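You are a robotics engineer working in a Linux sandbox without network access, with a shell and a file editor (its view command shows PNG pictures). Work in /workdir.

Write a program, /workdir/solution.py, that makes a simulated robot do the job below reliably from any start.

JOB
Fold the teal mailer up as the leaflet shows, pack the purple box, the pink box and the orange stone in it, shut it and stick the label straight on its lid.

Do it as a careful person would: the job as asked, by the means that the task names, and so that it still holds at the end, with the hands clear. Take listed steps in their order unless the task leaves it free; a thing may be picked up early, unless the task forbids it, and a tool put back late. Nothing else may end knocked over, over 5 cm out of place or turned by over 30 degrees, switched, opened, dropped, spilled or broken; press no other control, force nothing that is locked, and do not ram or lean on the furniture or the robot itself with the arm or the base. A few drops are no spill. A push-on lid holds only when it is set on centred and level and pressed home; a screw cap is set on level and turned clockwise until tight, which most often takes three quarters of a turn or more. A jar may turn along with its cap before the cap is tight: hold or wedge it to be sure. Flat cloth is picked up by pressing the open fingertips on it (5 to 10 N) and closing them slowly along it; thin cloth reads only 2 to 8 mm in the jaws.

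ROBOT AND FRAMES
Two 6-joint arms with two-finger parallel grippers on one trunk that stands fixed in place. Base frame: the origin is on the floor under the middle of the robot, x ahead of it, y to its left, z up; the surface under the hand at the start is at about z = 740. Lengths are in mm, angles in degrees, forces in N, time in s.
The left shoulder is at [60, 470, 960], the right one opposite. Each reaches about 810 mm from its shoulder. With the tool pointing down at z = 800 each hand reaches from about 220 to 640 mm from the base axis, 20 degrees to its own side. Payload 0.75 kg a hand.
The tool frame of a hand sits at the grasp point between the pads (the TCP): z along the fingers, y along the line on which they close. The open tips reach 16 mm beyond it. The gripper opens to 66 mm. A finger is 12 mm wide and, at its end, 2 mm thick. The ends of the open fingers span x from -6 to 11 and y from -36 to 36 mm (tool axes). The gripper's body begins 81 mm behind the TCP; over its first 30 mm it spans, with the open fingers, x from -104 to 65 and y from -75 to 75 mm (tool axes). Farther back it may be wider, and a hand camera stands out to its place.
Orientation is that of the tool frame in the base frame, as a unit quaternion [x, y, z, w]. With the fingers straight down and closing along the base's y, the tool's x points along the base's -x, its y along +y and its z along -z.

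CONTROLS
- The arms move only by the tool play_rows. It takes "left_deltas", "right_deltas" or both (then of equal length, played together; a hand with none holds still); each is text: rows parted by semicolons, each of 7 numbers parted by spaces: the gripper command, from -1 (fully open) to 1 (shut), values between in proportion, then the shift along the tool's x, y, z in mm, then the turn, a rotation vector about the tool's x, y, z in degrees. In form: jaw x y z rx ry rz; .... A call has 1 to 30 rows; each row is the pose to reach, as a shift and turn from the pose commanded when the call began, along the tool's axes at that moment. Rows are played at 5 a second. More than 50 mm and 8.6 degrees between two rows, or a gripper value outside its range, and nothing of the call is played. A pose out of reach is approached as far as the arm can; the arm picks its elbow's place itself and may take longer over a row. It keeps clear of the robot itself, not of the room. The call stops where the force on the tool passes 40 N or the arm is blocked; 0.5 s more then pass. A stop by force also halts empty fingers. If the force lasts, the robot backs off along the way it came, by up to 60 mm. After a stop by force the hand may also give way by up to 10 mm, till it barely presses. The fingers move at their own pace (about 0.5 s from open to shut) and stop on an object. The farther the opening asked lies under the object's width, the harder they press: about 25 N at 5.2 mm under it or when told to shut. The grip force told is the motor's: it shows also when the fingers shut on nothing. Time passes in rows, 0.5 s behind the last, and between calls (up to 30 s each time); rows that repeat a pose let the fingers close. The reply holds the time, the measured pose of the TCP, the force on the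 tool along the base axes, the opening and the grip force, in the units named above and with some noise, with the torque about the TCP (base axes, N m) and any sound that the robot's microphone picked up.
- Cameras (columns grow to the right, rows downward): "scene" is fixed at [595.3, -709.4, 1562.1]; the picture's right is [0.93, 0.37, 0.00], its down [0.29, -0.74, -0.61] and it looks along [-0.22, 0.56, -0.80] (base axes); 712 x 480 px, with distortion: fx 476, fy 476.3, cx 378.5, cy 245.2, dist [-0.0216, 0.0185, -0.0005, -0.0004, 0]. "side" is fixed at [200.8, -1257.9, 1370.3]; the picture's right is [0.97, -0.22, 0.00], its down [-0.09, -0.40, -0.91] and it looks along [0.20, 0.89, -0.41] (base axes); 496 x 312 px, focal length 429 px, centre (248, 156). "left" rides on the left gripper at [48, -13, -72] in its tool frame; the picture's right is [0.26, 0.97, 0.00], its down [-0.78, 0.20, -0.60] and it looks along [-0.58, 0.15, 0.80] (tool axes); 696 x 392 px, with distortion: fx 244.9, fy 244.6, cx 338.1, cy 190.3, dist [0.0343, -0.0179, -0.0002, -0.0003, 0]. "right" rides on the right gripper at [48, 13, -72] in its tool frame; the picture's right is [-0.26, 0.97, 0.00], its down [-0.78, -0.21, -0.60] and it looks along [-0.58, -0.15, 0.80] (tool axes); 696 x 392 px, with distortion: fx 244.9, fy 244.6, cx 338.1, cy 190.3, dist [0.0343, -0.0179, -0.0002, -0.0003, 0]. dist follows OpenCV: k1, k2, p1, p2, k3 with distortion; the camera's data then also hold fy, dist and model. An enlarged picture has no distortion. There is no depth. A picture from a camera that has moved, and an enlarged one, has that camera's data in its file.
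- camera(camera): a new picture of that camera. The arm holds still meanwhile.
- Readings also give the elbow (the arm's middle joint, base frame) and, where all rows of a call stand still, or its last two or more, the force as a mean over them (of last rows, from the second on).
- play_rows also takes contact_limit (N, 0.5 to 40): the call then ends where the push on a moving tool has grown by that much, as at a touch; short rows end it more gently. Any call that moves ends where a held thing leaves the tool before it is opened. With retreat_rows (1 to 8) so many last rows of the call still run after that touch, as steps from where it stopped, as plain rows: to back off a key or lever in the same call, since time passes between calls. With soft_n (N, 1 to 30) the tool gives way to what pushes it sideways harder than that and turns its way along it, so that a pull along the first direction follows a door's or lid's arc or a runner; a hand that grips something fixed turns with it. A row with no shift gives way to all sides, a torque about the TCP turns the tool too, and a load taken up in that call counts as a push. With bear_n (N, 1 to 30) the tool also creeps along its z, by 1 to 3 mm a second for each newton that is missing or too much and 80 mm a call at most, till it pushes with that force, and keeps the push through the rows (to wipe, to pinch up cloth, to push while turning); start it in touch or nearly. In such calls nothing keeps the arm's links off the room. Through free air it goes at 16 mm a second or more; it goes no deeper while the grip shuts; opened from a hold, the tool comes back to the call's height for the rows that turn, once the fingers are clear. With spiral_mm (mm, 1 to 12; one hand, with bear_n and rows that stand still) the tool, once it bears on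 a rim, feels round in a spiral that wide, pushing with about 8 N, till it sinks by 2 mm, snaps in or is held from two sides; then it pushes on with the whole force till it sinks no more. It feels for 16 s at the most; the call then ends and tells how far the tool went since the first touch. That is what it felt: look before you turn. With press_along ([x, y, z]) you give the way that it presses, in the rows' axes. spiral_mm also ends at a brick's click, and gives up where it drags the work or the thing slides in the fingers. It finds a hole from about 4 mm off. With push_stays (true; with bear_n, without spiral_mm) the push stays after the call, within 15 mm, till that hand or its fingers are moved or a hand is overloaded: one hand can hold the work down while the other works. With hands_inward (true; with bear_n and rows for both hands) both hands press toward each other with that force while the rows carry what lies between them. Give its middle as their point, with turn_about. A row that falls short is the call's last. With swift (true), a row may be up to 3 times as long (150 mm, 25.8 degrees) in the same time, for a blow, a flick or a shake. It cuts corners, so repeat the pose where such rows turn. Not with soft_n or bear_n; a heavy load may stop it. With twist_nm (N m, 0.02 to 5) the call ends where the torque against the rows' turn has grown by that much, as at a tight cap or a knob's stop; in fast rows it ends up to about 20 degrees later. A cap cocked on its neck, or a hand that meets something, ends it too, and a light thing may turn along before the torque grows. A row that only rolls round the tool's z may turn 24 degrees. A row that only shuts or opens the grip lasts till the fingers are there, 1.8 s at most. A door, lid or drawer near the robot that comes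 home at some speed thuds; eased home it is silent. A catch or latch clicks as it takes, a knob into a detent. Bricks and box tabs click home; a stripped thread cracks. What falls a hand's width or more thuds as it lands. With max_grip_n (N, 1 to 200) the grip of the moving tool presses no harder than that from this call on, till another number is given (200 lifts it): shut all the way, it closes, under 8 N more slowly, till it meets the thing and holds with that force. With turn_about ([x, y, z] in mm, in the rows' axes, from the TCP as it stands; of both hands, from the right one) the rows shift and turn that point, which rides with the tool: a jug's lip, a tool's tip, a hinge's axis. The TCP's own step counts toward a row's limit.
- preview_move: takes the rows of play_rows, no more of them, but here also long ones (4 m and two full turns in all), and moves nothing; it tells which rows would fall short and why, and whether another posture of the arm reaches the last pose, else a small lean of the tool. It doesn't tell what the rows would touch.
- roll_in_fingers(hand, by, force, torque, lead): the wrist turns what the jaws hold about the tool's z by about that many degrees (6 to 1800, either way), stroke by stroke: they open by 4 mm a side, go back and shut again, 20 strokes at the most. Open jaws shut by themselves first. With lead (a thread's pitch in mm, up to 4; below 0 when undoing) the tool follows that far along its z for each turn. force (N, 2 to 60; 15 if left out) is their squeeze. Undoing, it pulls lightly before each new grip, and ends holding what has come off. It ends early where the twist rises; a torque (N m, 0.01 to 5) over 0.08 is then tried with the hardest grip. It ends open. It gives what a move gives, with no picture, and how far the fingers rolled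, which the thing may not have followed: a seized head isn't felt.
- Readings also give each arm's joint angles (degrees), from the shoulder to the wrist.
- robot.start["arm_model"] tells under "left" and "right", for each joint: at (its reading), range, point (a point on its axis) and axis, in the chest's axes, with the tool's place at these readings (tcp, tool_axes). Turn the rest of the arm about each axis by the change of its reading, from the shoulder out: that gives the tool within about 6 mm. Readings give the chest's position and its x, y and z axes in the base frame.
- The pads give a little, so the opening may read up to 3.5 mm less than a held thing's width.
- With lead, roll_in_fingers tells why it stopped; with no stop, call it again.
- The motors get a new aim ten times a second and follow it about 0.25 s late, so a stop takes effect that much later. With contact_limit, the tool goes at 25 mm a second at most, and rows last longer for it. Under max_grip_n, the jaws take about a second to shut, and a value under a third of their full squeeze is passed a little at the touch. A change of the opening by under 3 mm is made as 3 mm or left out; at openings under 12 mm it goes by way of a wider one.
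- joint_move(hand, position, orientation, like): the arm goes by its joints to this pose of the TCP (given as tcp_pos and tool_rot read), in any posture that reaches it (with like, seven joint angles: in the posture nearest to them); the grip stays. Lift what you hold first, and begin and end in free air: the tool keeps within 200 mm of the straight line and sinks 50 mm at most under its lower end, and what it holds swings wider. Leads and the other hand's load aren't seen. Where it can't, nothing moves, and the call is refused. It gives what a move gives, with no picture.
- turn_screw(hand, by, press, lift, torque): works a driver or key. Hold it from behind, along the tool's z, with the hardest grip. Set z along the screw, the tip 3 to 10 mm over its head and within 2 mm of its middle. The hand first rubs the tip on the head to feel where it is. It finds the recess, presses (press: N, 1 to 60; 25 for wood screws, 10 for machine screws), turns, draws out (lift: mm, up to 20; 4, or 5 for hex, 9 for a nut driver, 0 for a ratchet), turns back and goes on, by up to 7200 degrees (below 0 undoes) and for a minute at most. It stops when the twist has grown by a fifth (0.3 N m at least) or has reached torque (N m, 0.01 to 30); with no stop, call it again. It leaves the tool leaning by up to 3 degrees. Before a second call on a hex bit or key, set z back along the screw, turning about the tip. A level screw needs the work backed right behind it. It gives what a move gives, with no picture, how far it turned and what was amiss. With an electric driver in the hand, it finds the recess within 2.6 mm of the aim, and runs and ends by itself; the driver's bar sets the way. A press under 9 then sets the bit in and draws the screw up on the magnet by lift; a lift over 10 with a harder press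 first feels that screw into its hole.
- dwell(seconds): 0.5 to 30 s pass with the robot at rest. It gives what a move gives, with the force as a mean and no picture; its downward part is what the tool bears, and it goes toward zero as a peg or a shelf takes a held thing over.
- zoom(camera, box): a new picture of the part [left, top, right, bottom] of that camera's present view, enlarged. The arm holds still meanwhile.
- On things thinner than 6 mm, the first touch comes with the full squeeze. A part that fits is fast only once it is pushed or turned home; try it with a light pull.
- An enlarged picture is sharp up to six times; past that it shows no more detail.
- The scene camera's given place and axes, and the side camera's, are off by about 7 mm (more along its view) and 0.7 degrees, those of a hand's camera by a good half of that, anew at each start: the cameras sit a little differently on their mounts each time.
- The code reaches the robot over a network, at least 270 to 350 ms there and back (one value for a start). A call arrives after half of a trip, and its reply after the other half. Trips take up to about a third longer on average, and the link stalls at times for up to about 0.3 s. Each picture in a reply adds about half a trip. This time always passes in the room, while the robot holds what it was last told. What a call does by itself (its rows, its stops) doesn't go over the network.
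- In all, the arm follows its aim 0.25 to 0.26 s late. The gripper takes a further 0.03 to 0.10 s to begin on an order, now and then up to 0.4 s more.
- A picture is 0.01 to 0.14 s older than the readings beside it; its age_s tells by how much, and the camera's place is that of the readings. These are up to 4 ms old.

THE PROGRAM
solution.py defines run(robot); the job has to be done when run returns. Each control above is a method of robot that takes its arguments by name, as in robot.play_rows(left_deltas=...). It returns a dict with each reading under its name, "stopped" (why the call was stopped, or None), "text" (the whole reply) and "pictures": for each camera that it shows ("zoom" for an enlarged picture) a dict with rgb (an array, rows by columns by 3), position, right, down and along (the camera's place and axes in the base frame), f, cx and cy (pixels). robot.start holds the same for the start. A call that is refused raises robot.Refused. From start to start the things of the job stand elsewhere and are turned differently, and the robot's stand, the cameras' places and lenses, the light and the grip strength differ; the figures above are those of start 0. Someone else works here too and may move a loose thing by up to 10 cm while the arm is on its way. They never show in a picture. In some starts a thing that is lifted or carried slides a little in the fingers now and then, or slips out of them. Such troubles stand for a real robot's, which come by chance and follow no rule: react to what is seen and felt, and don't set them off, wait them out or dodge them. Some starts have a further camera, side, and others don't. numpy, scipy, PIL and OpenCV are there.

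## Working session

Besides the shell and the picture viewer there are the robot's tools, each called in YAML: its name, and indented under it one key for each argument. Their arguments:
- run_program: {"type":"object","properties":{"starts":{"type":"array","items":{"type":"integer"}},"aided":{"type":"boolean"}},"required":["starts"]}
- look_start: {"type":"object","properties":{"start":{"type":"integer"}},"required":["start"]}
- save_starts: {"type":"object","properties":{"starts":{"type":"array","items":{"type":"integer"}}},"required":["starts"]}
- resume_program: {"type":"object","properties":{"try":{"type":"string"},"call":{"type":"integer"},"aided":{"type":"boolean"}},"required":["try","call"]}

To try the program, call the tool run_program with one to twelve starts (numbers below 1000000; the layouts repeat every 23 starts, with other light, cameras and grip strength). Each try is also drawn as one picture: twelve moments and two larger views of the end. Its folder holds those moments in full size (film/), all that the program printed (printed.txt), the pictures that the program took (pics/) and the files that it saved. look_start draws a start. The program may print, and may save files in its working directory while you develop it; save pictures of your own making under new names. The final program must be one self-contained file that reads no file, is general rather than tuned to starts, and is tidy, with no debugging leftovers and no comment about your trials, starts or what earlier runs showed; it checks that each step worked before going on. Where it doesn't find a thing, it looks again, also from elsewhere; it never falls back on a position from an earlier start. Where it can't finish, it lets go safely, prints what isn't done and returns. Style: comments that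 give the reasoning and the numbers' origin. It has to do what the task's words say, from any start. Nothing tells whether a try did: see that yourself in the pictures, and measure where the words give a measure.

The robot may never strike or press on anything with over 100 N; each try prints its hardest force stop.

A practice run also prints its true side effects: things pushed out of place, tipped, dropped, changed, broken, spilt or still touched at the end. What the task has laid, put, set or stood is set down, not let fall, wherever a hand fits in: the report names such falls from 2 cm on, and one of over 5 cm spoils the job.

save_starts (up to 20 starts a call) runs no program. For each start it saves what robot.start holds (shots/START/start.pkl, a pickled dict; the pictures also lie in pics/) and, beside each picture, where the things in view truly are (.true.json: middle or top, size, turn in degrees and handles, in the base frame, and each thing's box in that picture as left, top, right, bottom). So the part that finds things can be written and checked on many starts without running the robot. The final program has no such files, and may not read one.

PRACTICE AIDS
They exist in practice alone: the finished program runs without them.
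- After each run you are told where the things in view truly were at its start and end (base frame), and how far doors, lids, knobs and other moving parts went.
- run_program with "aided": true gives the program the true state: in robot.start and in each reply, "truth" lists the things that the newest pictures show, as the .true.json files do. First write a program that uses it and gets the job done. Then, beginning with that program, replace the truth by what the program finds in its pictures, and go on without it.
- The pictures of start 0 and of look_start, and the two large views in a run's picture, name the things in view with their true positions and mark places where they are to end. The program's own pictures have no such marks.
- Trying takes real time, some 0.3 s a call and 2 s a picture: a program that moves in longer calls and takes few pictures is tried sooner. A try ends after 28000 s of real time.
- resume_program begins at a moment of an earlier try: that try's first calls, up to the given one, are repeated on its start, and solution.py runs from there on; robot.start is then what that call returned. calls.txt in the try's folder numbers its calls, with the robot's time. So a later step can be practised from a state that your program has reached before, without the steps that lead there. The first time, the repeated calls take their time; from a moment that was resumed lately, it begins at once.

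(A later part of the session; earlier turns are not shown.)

```bash
cd /workdir && wc -l src/*.py && cat x.py && cat src/z_dev.py
```

```text
   350 src/a_base.py
   342 src/b_see.py
   164 src/b_things.py
    85 src/c_cal.py
   236 src/d_shape.py
   134 src/e_survey.py
   157 src/f_goods.py
   164 src/g_carry.py
   436 src/h_fold.py
   153 src/i_lid.py
   119 src/j_label.py
    85 src/k_job.py
   161 src/z_dev.py
  2586 total
def run(robot): dev(robot, most=2, trace='sweep hoist_under roll')


# ---------------------------------------------------------------- development only
import pickle, os, sys, time, traceback
np.set_printoptions(precision=1, suppress=True, linewidth=220)
LOG = open('log.txt', 'a', buffering=1)
def log(*a): print(*a, file=LOG)
TN={'front':'front wall','back':'back wall','lid':'lid','flap':'tuck flap'}
for t,w in (('L','left'),('R','right')):
    TN.update({f'front ear {t}':f'{w} front ear',f'back ear {t}':f'{w} back ear',f'outer {t}':f'{w} outer wall',f'top {t}':f'{w} wall top',f'inner {t}':f'{w} inner wall',f'wing {t}':f'{w} lid wing'})
SHORT={k:''.join(w[0] for w in k.split()) if ' ' in k else k[:2] for k in TN}
WATCH=set(); TRACE=set()
def hook(cls,name):
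    def deco(f):
        old=getattr(cls,name) if isinstance(cls,type) else globals()[name]
        new=lambda *a,**k: f(old,*a,**k)
        if isinstance(cls,type): setattr(cls,name,new)
        else: globals()[name]=new
    return deco
@hook(Rig,'call')
def _(old,J,name,**k):
    r=old(J,name,**k); J.n=getattr(J,'n',0)+1
    if r.get('stopped') or r.get('heard') or 'out of reach' in r['text']: log('  !',J.n,r.get('stopped'),r.get('heard'),'reach'*('out of reach' in r['text']))
    if 'truth' in r:
        J.truth=getattr(J,'truth',{})
        for t in r['truth']: J.truth[t['name'].replace('teal mailer ','')]=dict(t,n=J.n)
    return r
def keep(v): return dict({k:getattr(v,k) for k in ('p','R','f','centre','dist','readings')},png=cv2.imencode('.png',v.rgb)[1],white=getattr(v,'white',1.0))
@hook(View,'balance')
def _(old,v,w): v.white=w; old(v,w)
def dump(J,tag,**k):
    if 'DRY' in globals(): return
    os.makedirs('v',exist_ok=True); pickle.dump(dict(_pack(k),truth=getattr(J,'truth',None),n=J.n),open(f'v/{J.n:04d}_{tag}.pkl','wb'))
def _pack(v):
    if isinstance(v,View): return keep(v)
    if type(v).__name__ in globals() and isinstance(globals()[type(v).__name__],type) and type(v).__module__==_pack.__module__: return ('__obj',type(v).__name__,_pack(v.__dict__))
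    if isinstance(v,dict): return {k:_pack(x) for k,x in v.items()}
    if type(v) in (list,tuple): return type(v)(_pack(x) for x in v)
    return v
def START0(): return dict(pickle.load(open('/workdir/shots/22/start.pkl','rb')))
def _unpack(v):
    if type(v) is tuple and len(v)==3 and isinstance(v[0],str) and v[0]=='__obj':
        o=globals()[v[1]].__new__(globals()[v[1]]); o.__dict__.update(_unpack(v[2])); return o
    if isinstance(v,dict) and 'png' in v:
        w=View(dict(rgb=cv2.imdecode(v['png'],1),position=v['p'],right=v['R'][:,0],down=v['R'][:,1],along=v['R'][:,2],f=v['f'][0],fy=v['f'][1],cx=v['centre'][0]+.5,cy=v['centre'][1]+.5,dist=v['dist']),v['white']); w.readings=v['readings']; w.fingers=w.readings and finger_mask(Arm(w.readings[0],START0()),w); return w
    if isinstance(v,dict): return {k:_unpack(x) for k,x in v.items()}
    if type(v) in (list,tuple): return type(v)(_unpack(x) for x in v)
    return v
def save(J,name):
    pickle.dump(_pack({k:v for k,v in J.__dict__.items() if k not in ('robot','reply')}),open(f'ck_{name}.pkl','wb'))
def restore(robot,path):
    J=Job(robot); J.__dict__.update(_unpack(pickle.load(open('/workdir/runs/'+path,'rb')))); return J
def pose(m): return f'({m.x:.0f},{m.y:.0f},{m.yaw:.0f})'
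def shape(J):
    T=getattr(J,'truth',{}); out=[]
    for k,a in J.mailer.angles.items():
        t=T.get(TN[k]); t=t['now'] if t and 'now' in t and t['n']>=J.n-6 else None
        if abs(a-J.__dict__.setdefault('told',{}).get(k,0))>3 or (t is not None and abs(t-a)>4): out.append(f"{SHORT[k]}{a:.0f}"+(f"/{t:.0f}" if t is not None else '')); J.told[k]=a
    return ' '.join(out)
def off(J):
    t=getattr(J,'truth',{}).get('teal mailer')
    return f"e({J.mailer.x-t['centre'][0]:.1f},{J.mailer.y-t['centre'][1]:.1f},{wrap(J.mailer.yaw-t['yaw']):.1f})" if t else ''
def snap(J,tag='',centre=None,size=200):
    if 'DRY' in globals(): return
    if not hasattr(J,'scene0'): w=View(J.call('camera',camera='scene')['pictures']['scene']); J.scene0=(w.p,w.R,w.f,w.centre)
    p,R,f,c=J.scene0; q=((J.mailer.at(0,20,50) if centre is None else centre)-p)@R; u=q[:2]/q[2]*f+c; h=size*f[0]/q[2]
    reply=J.reply; r=J.call('zoom',camera='scene',box=[int(v) for v in (max(0,u[0]-h),max(0,u[1]-h*.7),min(712,u[0]+h),min(480,u[1]+h*.7))]); J.reply=reply
    os.makedirs('s',exist_ok=True); cv2.imwrite(f's/{J.n:04d}_{tag}.png',np.asarray(r['pictures']['zoom']['rgb'])[...,::-1])
def note(J,side,tag):
    a=J.arms[side]; t,R=a.tip(); m=J.mailer
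    A,B=sorted((m.local(t+s*R[:,1]*a.opening/2) for s in (1,-1)),key=lambda p:-np.hypot(*p[:2]))
    log('   ',J.n,tag,side[0],'A',A,'B',B,'lag',m.axes.T@(t-a.aim()[0]),'F',(m.axes.T@a.force).round(),'o',a.opening,J.reply.get(side+'_gripper_force'))
@hook(Rig,'go')
def _(old,J,side,*a,**k):
    fr=sys._getframe(2); name=fr.f_code.co_name
    try: old(J,side,*a,**k)
    finally:
        if name in WATCH or name in TRACE: note(J,side,f'{name}{fr.f_lineno-fr.f_code.co_firstlineno}')
    if name in WATCH: snap(J,f'{name}{fr.f_lineno-fr.f_code.co_firstlineno}'); T=getattr(J,'truth',{}); log('        ',{SHORT[k]:round(T[v]['now']) for k,v in TN.items() if v in T and T[v]['n']==J.n and abs(T[v].get('now',0))>3})
FITS=[]; PLAYS=[]
@hook(Rig,'play')
def _(old,J,side,path,settle=False,from_reading=False,free=True,**k):
    a=J.arms[side]; rec=dict(side=side,free=free,fr=from_reading,q0=a.q.copy(),aim0=a.q_aim.copy(),cmd0=a.q_command.copy(),path=np.array([p[0] for p in path]),extra=a.extra_lead.copy(),load=bool(J.load))
    old(J,side,path,False,from_reading,free,**k)
    if 'DRY' not in globals():
        PLAYS.append(dict(rec,n=J.n,q=a.q.copy(),aim=a.q_aim.copy(),cmd=a.q_command.copy(),lag=a.tip()[0]-a.aim()[0],force=a.force,settle=settle,error=a.error.copy(),way=a.way.copy()))
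        if len(PLAYS)%10==0: pickle.dump(PLAYS,open('plays.pkl','wb'))
    if settle and np.linalg.norm(a.tip()[0]-a.aim()[0])>1.2: J.play(side,path[-1:],from_reading=True)
@hook(None,'fit_mailer')
def _(old,m,views,loose,*a):
    r=old(m,views,loose,*a)
    if loose: FITS.append((m,views,r[2]['good'],r[2]['share']))
    return r
@hook(Surveyor,'locate')
def _(old,J,*creases,**k):
    FITS.clear(); before=J.mailer
    try: old(J,*creases,**k)
    finally:
        if FITS:
            log('   ',J.n,'loc',pose(J.mailer),f'd{np.hypot(before.x-J.mailer.x,before.y-J.mailer.y):.0f}',off(J),' '.join(f'{g}:{s:.2f}' for _,_,g,s in FITS),shape(J))
            dump(J,'loc',before=before,after=J.mailer,views=FITS[0][1],creases=creases)
@hook(Surveyor,'take_stock')
def _(old,J,views):
    r=old(J,views); T=getattr(J,'truth',{}); dump(J,'stock',views=views,mailer=J.mailer)
    log('   ',J.n,'stock',pose(J.mailer),off(J),np.array(J.table).ravel().round(),r,*[f"{n[:4]}{(t.middle-T[n]['centre'])[:2].round()}" if n in T else f'{n[:4]}{t.middle[:2].round()}' for n,t in J.things.items() if n!='feeder']); return r
@hook(Porter,'recognise')
def _(old,J,view,name):
    before=J.things[name]; r=old(J,view,name); t=getattr(J,'truth',{}).get(name); th=J.things[name]; dump(J,'rec',view=view,name=name,before=before)
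    if 'DRY' not in globals(): log('   ',J.n,'rec',name,r and round(r),t and ((th.middle-t['centre']).round(1),round(wrap(th.yaw-t['yaw']-90*('stone' in name),180),1)))
    return r
@hook(Porter,'shift')
def _(old,J,name,berth): log('   ',J.n,'shift',name,J.things[name].middle[:2].round(),'->',berth.middle[:2].round()); old(J,name,berth)
@hook(Porter,'shove')
def _(old,J,name): log('   ',J.n,'shove',name); old(J,name)
@hook(Mover,'carry')
def _(old,J,goal): log('   ',J.n,'carry',pose(J.mailer),'->',pose(goal)); old(J,goal)
@hook(Mover,'take_hold')
def _(old,J,side,*a):
    try: old(J,side,*a)
    finally:
        if 'take_hold' in TRACE or sys._getframe(2).f_code.co_name=='carry': log('   ',J.n,'hold',side,J.mailer.local(J.arms[side].tip()[0]).round(),J.arms[side].opening)
@hook(Mover,'staged')
def _(old,J,plan,purpose,*a):
    costs=[]
    def p(m):
        r=plan(m)
        if m is J.mailer: costs.append(f'{r[0]:.0f}'+(r[1][0] if len(r)>1 and isinstance(r[1],str) else ''))
        return r
    try: return old(J,p,purpose,*a)
    finally: log('   ',J.n,'plan',purpose,*costs)
@hook(None,'find_stuck_label')
def _(old,views,m):
    th,sc=old(views,m); log('    stuck',m.local(th.middle),round(wrap(th.yaw-m.yaw),1),round(sc,2)); dump(JOB,'stuck',views=views,mailer=m); return th,sc
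@hook(Labeller,'spot_label')
def _(old,J):
    before=J.things['label']; old(J); t=getattr(J,'truth',{}).get('label'); th=J.things['label']
    log('   ',J.n,'label',(th.middle-before.middle).round(),t and ((th.middle-t['centre']).round(1),round(wrap(th.yaw-t['yaw']),1)))
@hook(Job,'withdraw')
def _(old,J):
    e=sys.exc_info()[1]
    if e:
        log('  TROUBLE',J.n,e,[f.name for f in traceback.extract_tb(e.__traceback__) if f.name not in ('_','<lambda>','attempt')]); snap(J,'trouble'); J.troubles=getattr(J,'troubles',0)+1
        if J.troubles>=MOST: raise Enough
    old(J)
class Enough(Exception): pass
MOST=99
def dev(robot,start=None,until=99,most=99,watch='',trace=''):
    """start: 'NNN_startN/K' resumes at step K"""
    global JOB,MOST; MOST=most; WATCH.update(watch.split()); TRACE.update(trace.split())
    first=int(start.split('/')[1]) if start else 0
    J=JOB=restore(robot,start.replace('/','/ck_')+'.pkl') if start else Job(robot); J.n=getattr(J,'n',0); J.troubles=0
    if start and 'DRY' not in globals():
        for s,a in J.arms.items(): a.take(robot.start); J.anchor(s)
    try:
        for k,step in list(enumerate(J.steps()))[first:until]:
            save(J,k); log(f'STEP {k} @{J.n} {step[0]} t={J.reply.get("t",0):.0f} cpu={time.process_time():.0f}')
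            if not J.attempt(*step): log('GAVE UP'); return J
        save(J,k+1); log(f'END {k+1} @{J.n}'); J.withdraw()
    except Enough: pass
    except Exception: log(traceback.format_exc()); raise
    return J
```

```bash
cd /workdir && cat src/h_fold.py
```

```text
# ---------------------------------------------------------------- folding the tray

# How far each crease is bent so that it springs back to where it is wanted: the front wall and the
# ears nearly upright, the sides half way up, the wings just past square.
PEAKS = {"front": 142, "front ear": 160, "back ear": 164, "outer": 82, "wing": 172}
RAKED = 7        # from this angle on, a fingertip gets under an edge


def peak_of(name):
    return PEAKS.get(name) or PEAKS[name[:-2]]


def rest_after(peak):
    """The angle that a crease springs back to, as measured on the ears and walls."""
    return 0.56 * (peak - 6.5)


def rest_of(name):
    """Where a panel should stand once it is creased. A side's other two creases take 10 degrees of its bend."""
    return rest_after(peak_of(name) - 10 * ("outer" in name))


def swung(mailer, name):
    """The mailer at some moments while this crease is bent."""
    return [mailer.folded({name: a}) for a in np.linspace(mailer.angles[name], peak_of(name), 8)]


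def all_points(stations):
    return np.vstack([np.vstack(hand_points(station)) for station in stations])


class Edge:
    """A free edge of the flat blank: the panel that folds, a point of its crease, the way out, and how far the edge is."""

    def __init__(self, mailer, name, along):
        _, crease, out, _ = PANELS[name]
        self.aside = abs(along) * (name == "front")
        self.length = {"front": 57.4, "outer": 121.9}.get(name.split(" ")[0], 49.5)
        self.width = 182 if name == "front" else 54
        # The angle at which a finger is set under it. A flat edge is lifted for that, so there is height to spare.
        self.start = max(mailer.angles[name], np.degrees((13 if mailer.angles[name] >= RAKED else 17) / self.length))
        self.crease, self.out = mailer.at(*(crease + along * np.abs(cross(out, UP)))), mailer.axes @ out

    def way(self, angle):
        return self.out * cosd(angle) + UP * sind(angle)

    def at(self, radius, angle, off=0.0):
        """A point off the panel's outer face."""
        return self.crease + UP * CARD / 2 + radius * self.way(angle) + (CARD / 2 + off) * self.way(angle - 90)


def edges(mailer, name):
    """Places to work on a panel's edge: the middle of an ear's straight end, both sides of the front wall's notch."""
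    return [Edge(mailer, name, along) for along in ((-65, -42, -20, 20, 42, 65) if name == "front" else (75,) if "ear" in name else (-25, 0, 25))]


def rake_stations(edge, slant, roll, tilt):
    def grip(opening, rise):
        """The outer tip on the table just beyond the edge, and the inner one this far above the card."""
        R = leaning(edge.out, np.degrees(np.arcsin((CARD + rise) / opening)), slant, roll)
        outer = edge.at(edge.length + 4.5, 0) + UP * low_corner(R)
        return outer - R[:, 1] * np.sign(R[:, 1] @ edge.out) * opening / 2, R, jaw_for(opening)

    start, tip_up = grip(66, 0.3), turned(cross(edge.out, UP) * tilt)
    closing = [grip(66 - 3.2 * k, rise) for k, rise in enumerate((-0.5, -0.9, -1.2, -1.5, -1.7, -1.9), 1)]
    tip, R, jaw = closing[3]
    return [raised(start, 45), start] + closing + [(edge.crease + tip_up @ (tip - edge.crease), tip_up @ R, jaw)]


def sweep_stations(edge, peak, R, opening):
    outward = R[:, 1] * np.sign(R[:, 1] @ edge.out)
    finger = np.degrees(np.arctan2(-R[2, 2], -R[:, 2] @ edge.out))
    lowest = TABLE + 2 + low_corner(R)

    def station(angle):
        """The edge lies on the outer finger's pad, until the panel stands steeper than the finger and its tip takes over."""
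        if angle >= finger:
            tip = edge.at(edge.length - 14, angle)
        else:
            tip = edge.at(edge.length, angle)
            tip = tip + R[:, 2] * min((tip[2] - lowest) / -R[2, 2], np.interp(angle - edge.start, [15, 45], [11, 14]))
        return tip - outward * opening / 2, R, jaw_for(opening)

    arc = [station(a) for a in np.linspace(edge.start, peak, int(abs(peak - edge.start) * edge.length / 500) + 2)]
    # The finger comes down 10 mm beyond where the edge would be if it lay flat.
    outside = (arc[0][0] + edge.out * (10 + opening / 2 * (outward @ -edge.out) + (edge.at(edge.length, 0) - arc[0][0]) @ edge.out),) + arc[0][1:]
    return [raised(outside, 50), outside] + arc


def sweep_ways(mailer, name):
    for edge, lean, slant, roll in itertools.product(edges(mailer, name), (30, 20), (0, -15, 15, -30, 30), (0, 180)):
        yield ((30 - lean) / 2 + abs(slant) / 5 + edge.aside / 6,
               sweep_stations(edge, peak_of(name), leaning(edge.out, lean, slant, roll), 50 if lean == 30 else 66))


def front_ways(mailer):
    """Ways to hold the front wall, nearly upright: left to itself it sinks back a little each time that it is held."""
    for cost, stations in pinch_ways(mailer, "front"):
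        yield cost, stations + [carried(stations[1], "front", mailer, mailer.folded({"front": 80}))]


def touching(mailer, name, spot, R):
    """The station at which the shut fingers, with their tips over this spot, just touch the panel's outer face."""
    Q, t = mailer.frames()[name]
    local = np.vstack([FINGER.points, FINGER.points * (1, -1, 1)]) @ R.T @ Q + (*spot, 0)
    depth = local[inside(PANELS[name][3], local[:, :2]), 2].max()
    return t + Q @ vec(*spot, -CARD / 2 - depth), R, SHUT


def ear_ways(mailer, name):
    """Ways to push an ear of the upright front wall round with the shut fingers."""
    s = TAGS[name[-1]]
    shapes = [mailer.folded({name: a}) for a in np.linspace(mailer.angles[name] - 25, peak_of(name), 14)]
    for lean, slant, roll in itertools.product((0, 12, 24), (0, -10), range(0, 360, 45)):
        arc = [touching(shape, name, (s * 130, -80), leaning(s * mailer.axes[:, 0], lean, s * slant, roll)) for shape in shapes]
        yield lean / 3 + abs(slant) / 3, [raised(arc[0], 50)] + arc


def raise_ways(mailer, tag):
    """Ways to pinch a back ear and swing the back wall up by it, as far as the hand can lean."""
    name, start = "back ear " + tag, mailer.angles["back"]
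    normal = mailer.frames()[name][0][:, 2]
    lid = card_points(mailer, branch("lid"))
    for spot, lean, roll in itertools.product(((111, 95), (120, 86)), range(-20, 31, 7), (0, 180)):
        R = tool_axes(np.cross(normal, np.cross(normal, turned(mailer.axes[:, 0] * lean) @ UP)), normal) @ about_z(roll)
        grip = (mailer.on(name, TAGS[tag] * spot[0], spot[1]), R, jaw_for(36))
        if hand_distance(grip, lid) >= 8:
            for end in {min(89, start + gain) for gain in range(30, 71, 6)}:
                arc = [carried(grip, name, mailer, mailer.folded({"back": start + f * (end - start), name: mailer.angles[name] * (1 - f) + 88 * f}))
                       for f in np.linspace(0, 1, 9)[1:]]
                yield 2 * max(0, 48 - end) if start < 20 else 2 * (89 - end) + 40 * (end < 89), [backed(grip, 55), grip] + arc


def swung_by(mailer, stations):
    """The mailer once a hand has swung its back wall through these stations."""
    return mailer.folded({"back": mailer.angles["back"] + turn_of(stations[-1][1] @ stations[1][1].T) @ mailer.axes[:, 0]})


def roll_stations(mailer, tag, slant, lean, roll, swing):
    """The inner fingertip pushes the side up, over and down inside; the outer one comes down behind the wall.

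    With a swing, the outer finger starts that far round towards the front wall. It pushes that wall upright
    just when the side's top closes over the ear, which then keeps it so."""
    s = TAGS[tag]
    out, rear = s * mailer.axes[:, 0], mailer.axes[:, 1]
    along = -25 if swing else 0

    def inner_tip(total, lean, swing, depth=0):
        """The inner pad's end and the tool's axes, with the side's end folded over by total."""
        R = leaning(out, lean, s * slant) @ about_z(s * swing)
        top = min(0.72 * total, 88)
        normal = out * cosd(total) + UP * sind(total)
        x, z = HALF_X - 7 * sind(top) - 43 * sind(total), 59.5 + 7 * cosd(top) + 43 * cosd(total)
        reach = (4.85 + 0.35 * depth) * abs(R[:, 0] @ normal) + (2.2 + 0.39 * depth) * max(0, R[:, 1] @ normal)
        return mailer.at(s * x, along, z) + normal * (CARD / 2 + reach), R

    def station(pad, R, opening):
        return pad + R[:, 1] * opening / 2, R @ about_z(roll), jaw_for(opening)

    def to_front(pad, R):
        return station(pad, R, (mailer.local(pad)[1] + 53 + 4.85 * abs(R[:, 0] @ rear)) / -(R[:, 1] @ rear))

    def to_side(pad, R, spare):
        return station(pad, R, min(66, (95 + spare - s * mailer.local(pad)[0]) / (R[:, 1] @ out)))

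    # At first the side's edge rides on the finger's back, 14 mm from its end.
    pad, R = inner_tip(0, lean, swing, 14)
    pad = pad - out * 14 * sind(lean)
    stations = [station(pad + 122 * (out * cosd(a) + UP * (sind(a) - 1)), R, 20) for a in np.linspace(mailer.angles["outer " + tag] - 6, 90, 6)]
    stations += [station(*inner_tip(total, lean, swing), opening) for total, opening in ((20, 45), (40, 66), (60, 66), (80, 66), (100, 66))]
    if swing:
        stations += [to_front(*inner_tip(total, lean, swing)) for total in (100, 115)]
        stations += [station(*inner_tip(115, lean, swing * f), 66) for f in (1, 0.67, 0.33)]
    for total, spare in ((115, 8), (127, 1), (140, 0), (152, 0), (162, 0)):
        stations.append(to_side(*inner_tip(total, np.interp(total, [115, 162], [lean, 4]), 0), spare))
    # Rocking the shut jaws lifts the tabs over the floor, then draws them into their slots.
    stations += [(mailer.at(s * 90, along, 18), leaning(out, lean, s * slant, roll), SHUT) for lean in (4, 8, -4)]
    return [raised(stations[0], 50)] + stations


def roll_ways(mailer, tag):
    swing = 0 if any(mailer.angles["inner " + t] > 75 for t in TAGS) else 60
    for slant, lean, roll in itertools.product((16, 10, 24), (12, 4, 20), (0, 180)):
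        yield abs(slant - 16) / 4 + abs(lean - 12) / 4, roll_stations(mailer, tag, slant, lean, roll, swing)


def rolled(mailer, tag):
    return mailer.folded({"front": 88, **{name: 90 for name in side_panels(tag)}})


def seat_ways(mailer, tag, along):
    s = TAGS[tag]
    for turn, slant, roll in itertools.product((90, 60, 120), (8, 16), (0, 180)):
        station = (mailer.at(s * 87.5, along, 62), leaning(s * mailer.axes[:, 0], 0, s * slant, s * turn + roll), SHUT)
        yield abs(turn - 90) / 10 + slant / 8, [raised(station, 40), station]


class Folder(Mover):
    # ------------------------------------------------------------ creasing

    def rake_ways(self, mailer, name):
        edge, = edges(mailer, name)
        if self.on_table(edge.at(edge.length, 0)) > 14:
            for slant, roll, tilt in itertools.product((0, -10, 10, -20, 20, -30, 30), (0, 180), (38, 31)):
                yield abs(slant) * 0.8 + (38 - tilt), rake_stations(edge, slant, roll, tilt)

    def rake(self, side, name, stations):
        """Pinch a flat ear between a fingertip at its edge and one pressing beyond its crease, and tip it up.

        Only an ear is short enough for that: on a wall the inner tip would wedge itself in the crease."""
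        arm, (edge,) = self.arms[side], edges(self.mailer, name)
        _, start, *closing, end = stations
        swing = turn_of(end[1] @ closing[3][1].T)
        self.approach(side, stations)
        self.go(side, [raised(start, 7), start, arm.pushing(start, -3 * UP)], step=5, free=False)
        # The hand levels out as the jaws close, until the inner tip drags the edge against the outer one.
        # Friction alone then lifts the edge: under 10 N it slips on the pad, over that it rides off the tip.
        for station in closing:
            self.go(side, [arm.pushing(station, -19 * UP - 2.5 * edge.out)] * 2, free=False, max_grip_n=10)
            if arm.opening > 33 * (1 - station[2]) + 0.8 and self.reply[side + "_gripper_force"] > 7:
                break
        hinge = edge.crease + edge.out * (4.5 + min(edge.length - arm.opening, 0)) + UP * CARD
        turns = [turned(unit(swing) * a) for a in np.r_[0, 0, 2, np.linspace(7, np.linalg.norm(swing), 6)]]
        path = [(hinge + Q @ (station[0] - hinge), Q @ station[1], jaw_for(arm.opening - 9)) for Q in turns]
        self.go(side, [arm.pushing(s, -19 * UP) for s in path], turn=8, free=False)
        # The inner tip stays down until the outer one has swung clear of the edge.
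        leave = [arm.pushing(s[:2] + (OPEN,), -2 * UP) for s in path[:4:-1]]
        self.go(side, leave + [raised(backed(path[5], 0, OPEN), h) for h in (6, 50)], turn=8, free=False, max_grip_n=200)
        self.mailer = self.mailer.folded({name: rest_after(np.linalg.norm(swing) - 4.5)})
        self.locate(name)
        if self.mailer.angles[name] < RAKED:
            raise Trouble(f"the edge of the {name} has not come up")

    def press_ways(self, side, mailer):
        home = unit((self.arms[side].points[1] - mailer.at(0, 0, 0)) * (1, 1, 0))
        leans = [(home, 10)] + [(about_z(heading) @ home, lean) for heading in (0, -35, 35) for lean in (25, 40)]
        for x, y, (out, lean), roll in itertools.product((-65, -35, 0, 35, 65), (-20, 31), leans, (0, 90, -90)):
            station = (mailer.at(x, y, CARD + 1), leaning(out, lean, 0, roll), SHUT)
            yield abs(lean - 25) / 5 + abs(x) / 5, [raised(station, 70), station]

    def hoist_under(self, side, stations, holder):
        """Get a finger under an edge that lies flat. The holder tips the blank about the flap's end till the edge is 28 mm up."""
        tip, R = self.arms[holder].tip()
        hinge = self.mailer.at(0, 264, 0)
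        Q = turned(self.mailer.axes[:, 0] * np.degrees(28 / (self.mailer.local(stations[1][0])[1] - 264)))
        self.go(holder, [(hinge + Q @ (tip - hinge), Q @ R)], step=12, free=False)
        self.go(side, stations[1:2], step=15)
        self.go(side, stations[2:3], step=6, free=False)
        self.go(holder, [(tip, R)], step=8, free=False)

    def sweep(self, side, name, stations):
        """Push a panel over with the finger that is under its edge. At first the edge has to be made to ride up the pad."""
        edge = edges(self.mailer, name)[0]
        angles = np.linspace(edge.start, peak_of(name), len(stations) - 2)
        arc = [self.arms[side].pushing(s, -edge.out * np.interp(a, [15, 40], [edge.width / 60, 0])) for s, a in zip(stations[2:], angles)]
        self.go(side, arc[:1], step=4, free=False)
        self.go(side, arc[1:], step=12, free=False)
        rest = rest_of(name)
        back = [s for s, a in zip(arc, angles) if a > rest - 600 / edge.length][::-1]
        clear = (back[-1][0] + 22 * edge.way(rest),) + back[-1][1:]
        self.go(side, back[1:] + [clear, raised(clear, 40)], step=15)

    def push_round(self, side, name, stations, start):
        """Push a panel round along an arc that begins at this angle, and go back with it to where it comes to rest."""
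        arc = stations[1:]
        self.go(side, arc[:1], step=15)
        self.go(side, arc[1:], step=10, free=False)
        back = [s for s, a in zip(arc, np.linspace(start, peak_of(name), len(arc))) if a > rest_of(name) - 28][::-1]
        self.go(side, back + [backed(back[-1], 50)], step=15)

    def plan_crease(self, mailer, name, side):
        """This hand bends a crease. The other pinches an upright panel, presses on the floor, or does both in turn."""
        ways, holder, shapes = list((ear_ways if "front ear" in name else sweep_ways)(mailer, name)), other_side(side), swung(mailer, name)
        if name != "front" and mailer.angles["front"] > 55:
            return self.pair(side, ways, branch(name), front_ways(mailer), ["front"], shapes) + (None,)
        cost, _, work, press = self.pair(side, ways, branch(name), self.press_ways(holder, mailer), [], shapes)
        if work is None or mailer.angles[name] >= RAKED:
            return cost, side, work, None, press
        more, pinch = cheapest(self.best(holder, holds, self.around(holder, [*touched, *GOODS], [mailer], work[:3])) for touched, holds in handles(mailer))[:2]
        return cost + more, side, work, pinch, press

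    def crease(self, name):
        """Bend a crease so far that the panel stays up."""
        if self.mailer.angles[name] > rest_of(name) - 10:
            return
        side, work, pinch, press = self.staged(lambda mailer: cheapest(self.plan_crease(mailer, name, side) for side in SIDES), f"fold the {name}", 45)
        holder = other_side(side)
        self.clear(all_points(work))
        self.approach(side, work)
        if pinch:
            self.take_hold(holder, *pinch[:2])
            self.go(holder, pinch[2:], free=False)
        if pinch and "front ear" not in name:
            self.hoist_under(side, work, holder)
        if pinch and press:
            self.let_go(holder)
        if press:
            # The table's friction has to take up the push, which grows with the length of the crease.
            edge = edges(self.mailer, name)[0]
            self.press(holder, press, edge.out * edge.width / 80 - UP * (12 + edge.width / 18))
        else:
            self.bear_down(holder, 10)
        if not pinch:
            self.go(side, work[1:2], step=15, settle=True)
        if "front ear" in name:
            self.push_round(side, name, work, self.mailer.angles[name] - 25)
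        else:
            self.sweep(side, name, work)
        self.mailer = self.mailer.folded({name: rest_of(name)})
        (self.lift_off if press else self.let_go)(holder)
        self.locate(name)
        if self.mailer.angles[name] < rest_of(name) - 10:
            raise Trouble(f"the {name} has not stayed up")

    def make_handle(self):
        """Fold up a back ear, by which the blank can then be lifted and pulled along."""
        plans = []
        for name in ("back ear L", "back ear R"):
            if self.mailer.angles[name] >= RAKED:
                return self.crease(name)
            cost, side, stations = self.either(self.rake_ways(self.mailer, name), GOODS)
            plans.append((cost + min(self.plan_crease(self.mailer.folded({name: 15}), name, s)[0] for s in SIDES), side, name, stations))
        cost, side, name, stations = cheapest(plans)
        if np.isinf(cost):
            raise Trouble("the hands cannot get at either back ear")
        self.clear(all_points(stations))
        self.rake(side, name, stations)
        self.crease(name)

    # ------------------------------------------------------------ raising the back wall, rolling the sides

    def plan_raise(self, mailer, side, others=()):
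        return self.best(side, raise_ways(mailer, TAG_OF[side]), self.around(side, [*branch("back"), *GOODS], [mailer], list(others)))

    def plan_roll(self, mailer, side, others):
        tag = TAG_OF[side]
        return self.best(side, roll_ways(mailer, tag), self.around(side, [*side_panels(tag), "front", *GOODS], [mailer], others))

    def plan_wall(self, mailer, side, ways, others):
        return self.best(side, ways, self.around(side, side_panels(TAG_OF[side]), [mailer], others))

    def plan_tray(self, mailer, first):
        """The cost of raising the back wall, beginning with this hand, and of rolling both sides after that."""
        total, side, held = 0, first, []
        while mailer.angles["back"] < 86 or not held:
            cost, stations = self.plan_raise(mailer, side, held)
            if stations is None:
                return np.inf, first
            total, side, held, mailer = total + cost, other_side(side), stations[-1:], swung_by(mailer, stations)
        for side in (side, other_side(side)):
            total += self.plan_roll(mailer, side, held)[0]
            mailer = rolled(mailer, TAG_OF[side])
            cost, stations = self.plan_wall(mailer, side, wall_ways(mailer, TAG_OF[side]), held)
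            total, held = total + cost + self.plan_wall(mailer, side, seat_ways(mailer, TAG_OF[side], -20), held)[0], (stations or [])[-1:]
        return total, first

    def raise_back(self, side):
        """Hand over hand, as no hand can lean through a right angle. Returns the hand that ends up holding the wall."""
        self.park(other_side(side))
        for turn in range(4):
            stations = self.plan_raise(self.mailer, side, [self.station(other_side(side))])[1]
            if stations is None:
                break
            above, grip, *arc = stations
            self.take_hold(side, above, grip)
            if turn:
                self.let_go(other_side(side))
                self.park(other_side(side))
            self.go(side, [self.arms[side].pushing(s, -2 * UP) for s in arc], turn=5, free=False)
            self.mailer = swung_by(self.mailer, stations)
            upright = self.mailer.angles["back"] > 86
            if upright:
                self.bear_down(side, 8)
            self.locate(sides=[other_side(side)])
            if upright:
                return side
            side = other_side(side)
        raise Trouble("the back wall does not come upright")

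    def roll(self, side):
        """Roll a side over the ears and press its tabs home, while the other hand holds the tray."""
        arm, tag, holder = self.arms[side], TAG_OF[side], [self.station(other_side(side))]
        stations = self.plan_roll(self.mailer, side, holder)[1]
        if stations is None:
            raise Trouble(f"the {side} hand has no room to roll the side")
        self.clicks = 0
        self.travel(side, stations[0])
        self.go(side, stations[1:2], step=15)
        self.go(side, stations[2:-3], step=7, free=False)
        for station in stations[-3:]:
            self.go(side, [arm.pushing(station, -8 * UP)] * 4, turn=3, free=False, max_grip_n=200)
        if not 6 < arm.opening < 11:
            raise Trouble(f"the {side} side has not closed over the ears")
        self.let_go(side)
        self.mailer = rolled(self.mailer, tag)
        for along, force in ((-20, 20), (10, 25), (-20, 30)):
            stations = self.plan_wall(self.mailer, side, seat_ways(self.mailer, tag, along), holder)[1]
            if stations:
                above, station = stations
                self.travel(side, above)
                self.go(side, [raised(station, 8)], settle=True)
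                self.go(side, [station] + [arm.pushing(station, -f * UP) for f in (force / 2, force, force)], step=5, free=False)
                self.go(side, [station, above], step=10, free=False)
            if self.clicks >= 2:
                return
        raise Trouble(f"the tabs of the {side} side have not clicked home")

    def hold_wall(self, side):
        stations = self.plan_wall(self.mailer, side, wall_ways(self.mailer, TAG_OF[side]), [self.station(other_side(side))])[1]
        if stations is None:
            raise Trouble(f"the {side} hand has no room to hold the tray")
        self.take_hold(side, *stations, 12)
        self.bear_down(side, 10)

    def locked_sides(self):
        return [side for side in SIDES if self.mailer.angles["inner " + TAG_OF[side]] > 75]

    def build_tray(self):
        """The back wall has to be held until one side is locked over its ear."""
        if not self.locked_sides():
            first, = self.staged(lambda mailer: cheapest(self.plan_tray(mailer, side) for side in SIDES), "raise the walls", 75)
            holder = self.raise_back(first)
            self.roll(other_side(holder))
            self.hold_wall(other_side(holder))
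            self.let_go(holder)
        elif len(self.locked_sides()) == 1:
            self.hold_wall(*self.locked_sides())
        else:
            return
        holder, = self.locked_sides()
        self.locate(sides=[other_side(holder)])
        self.roll(other_side(holder))
        self.let_go(holder)
        self.locate()
```

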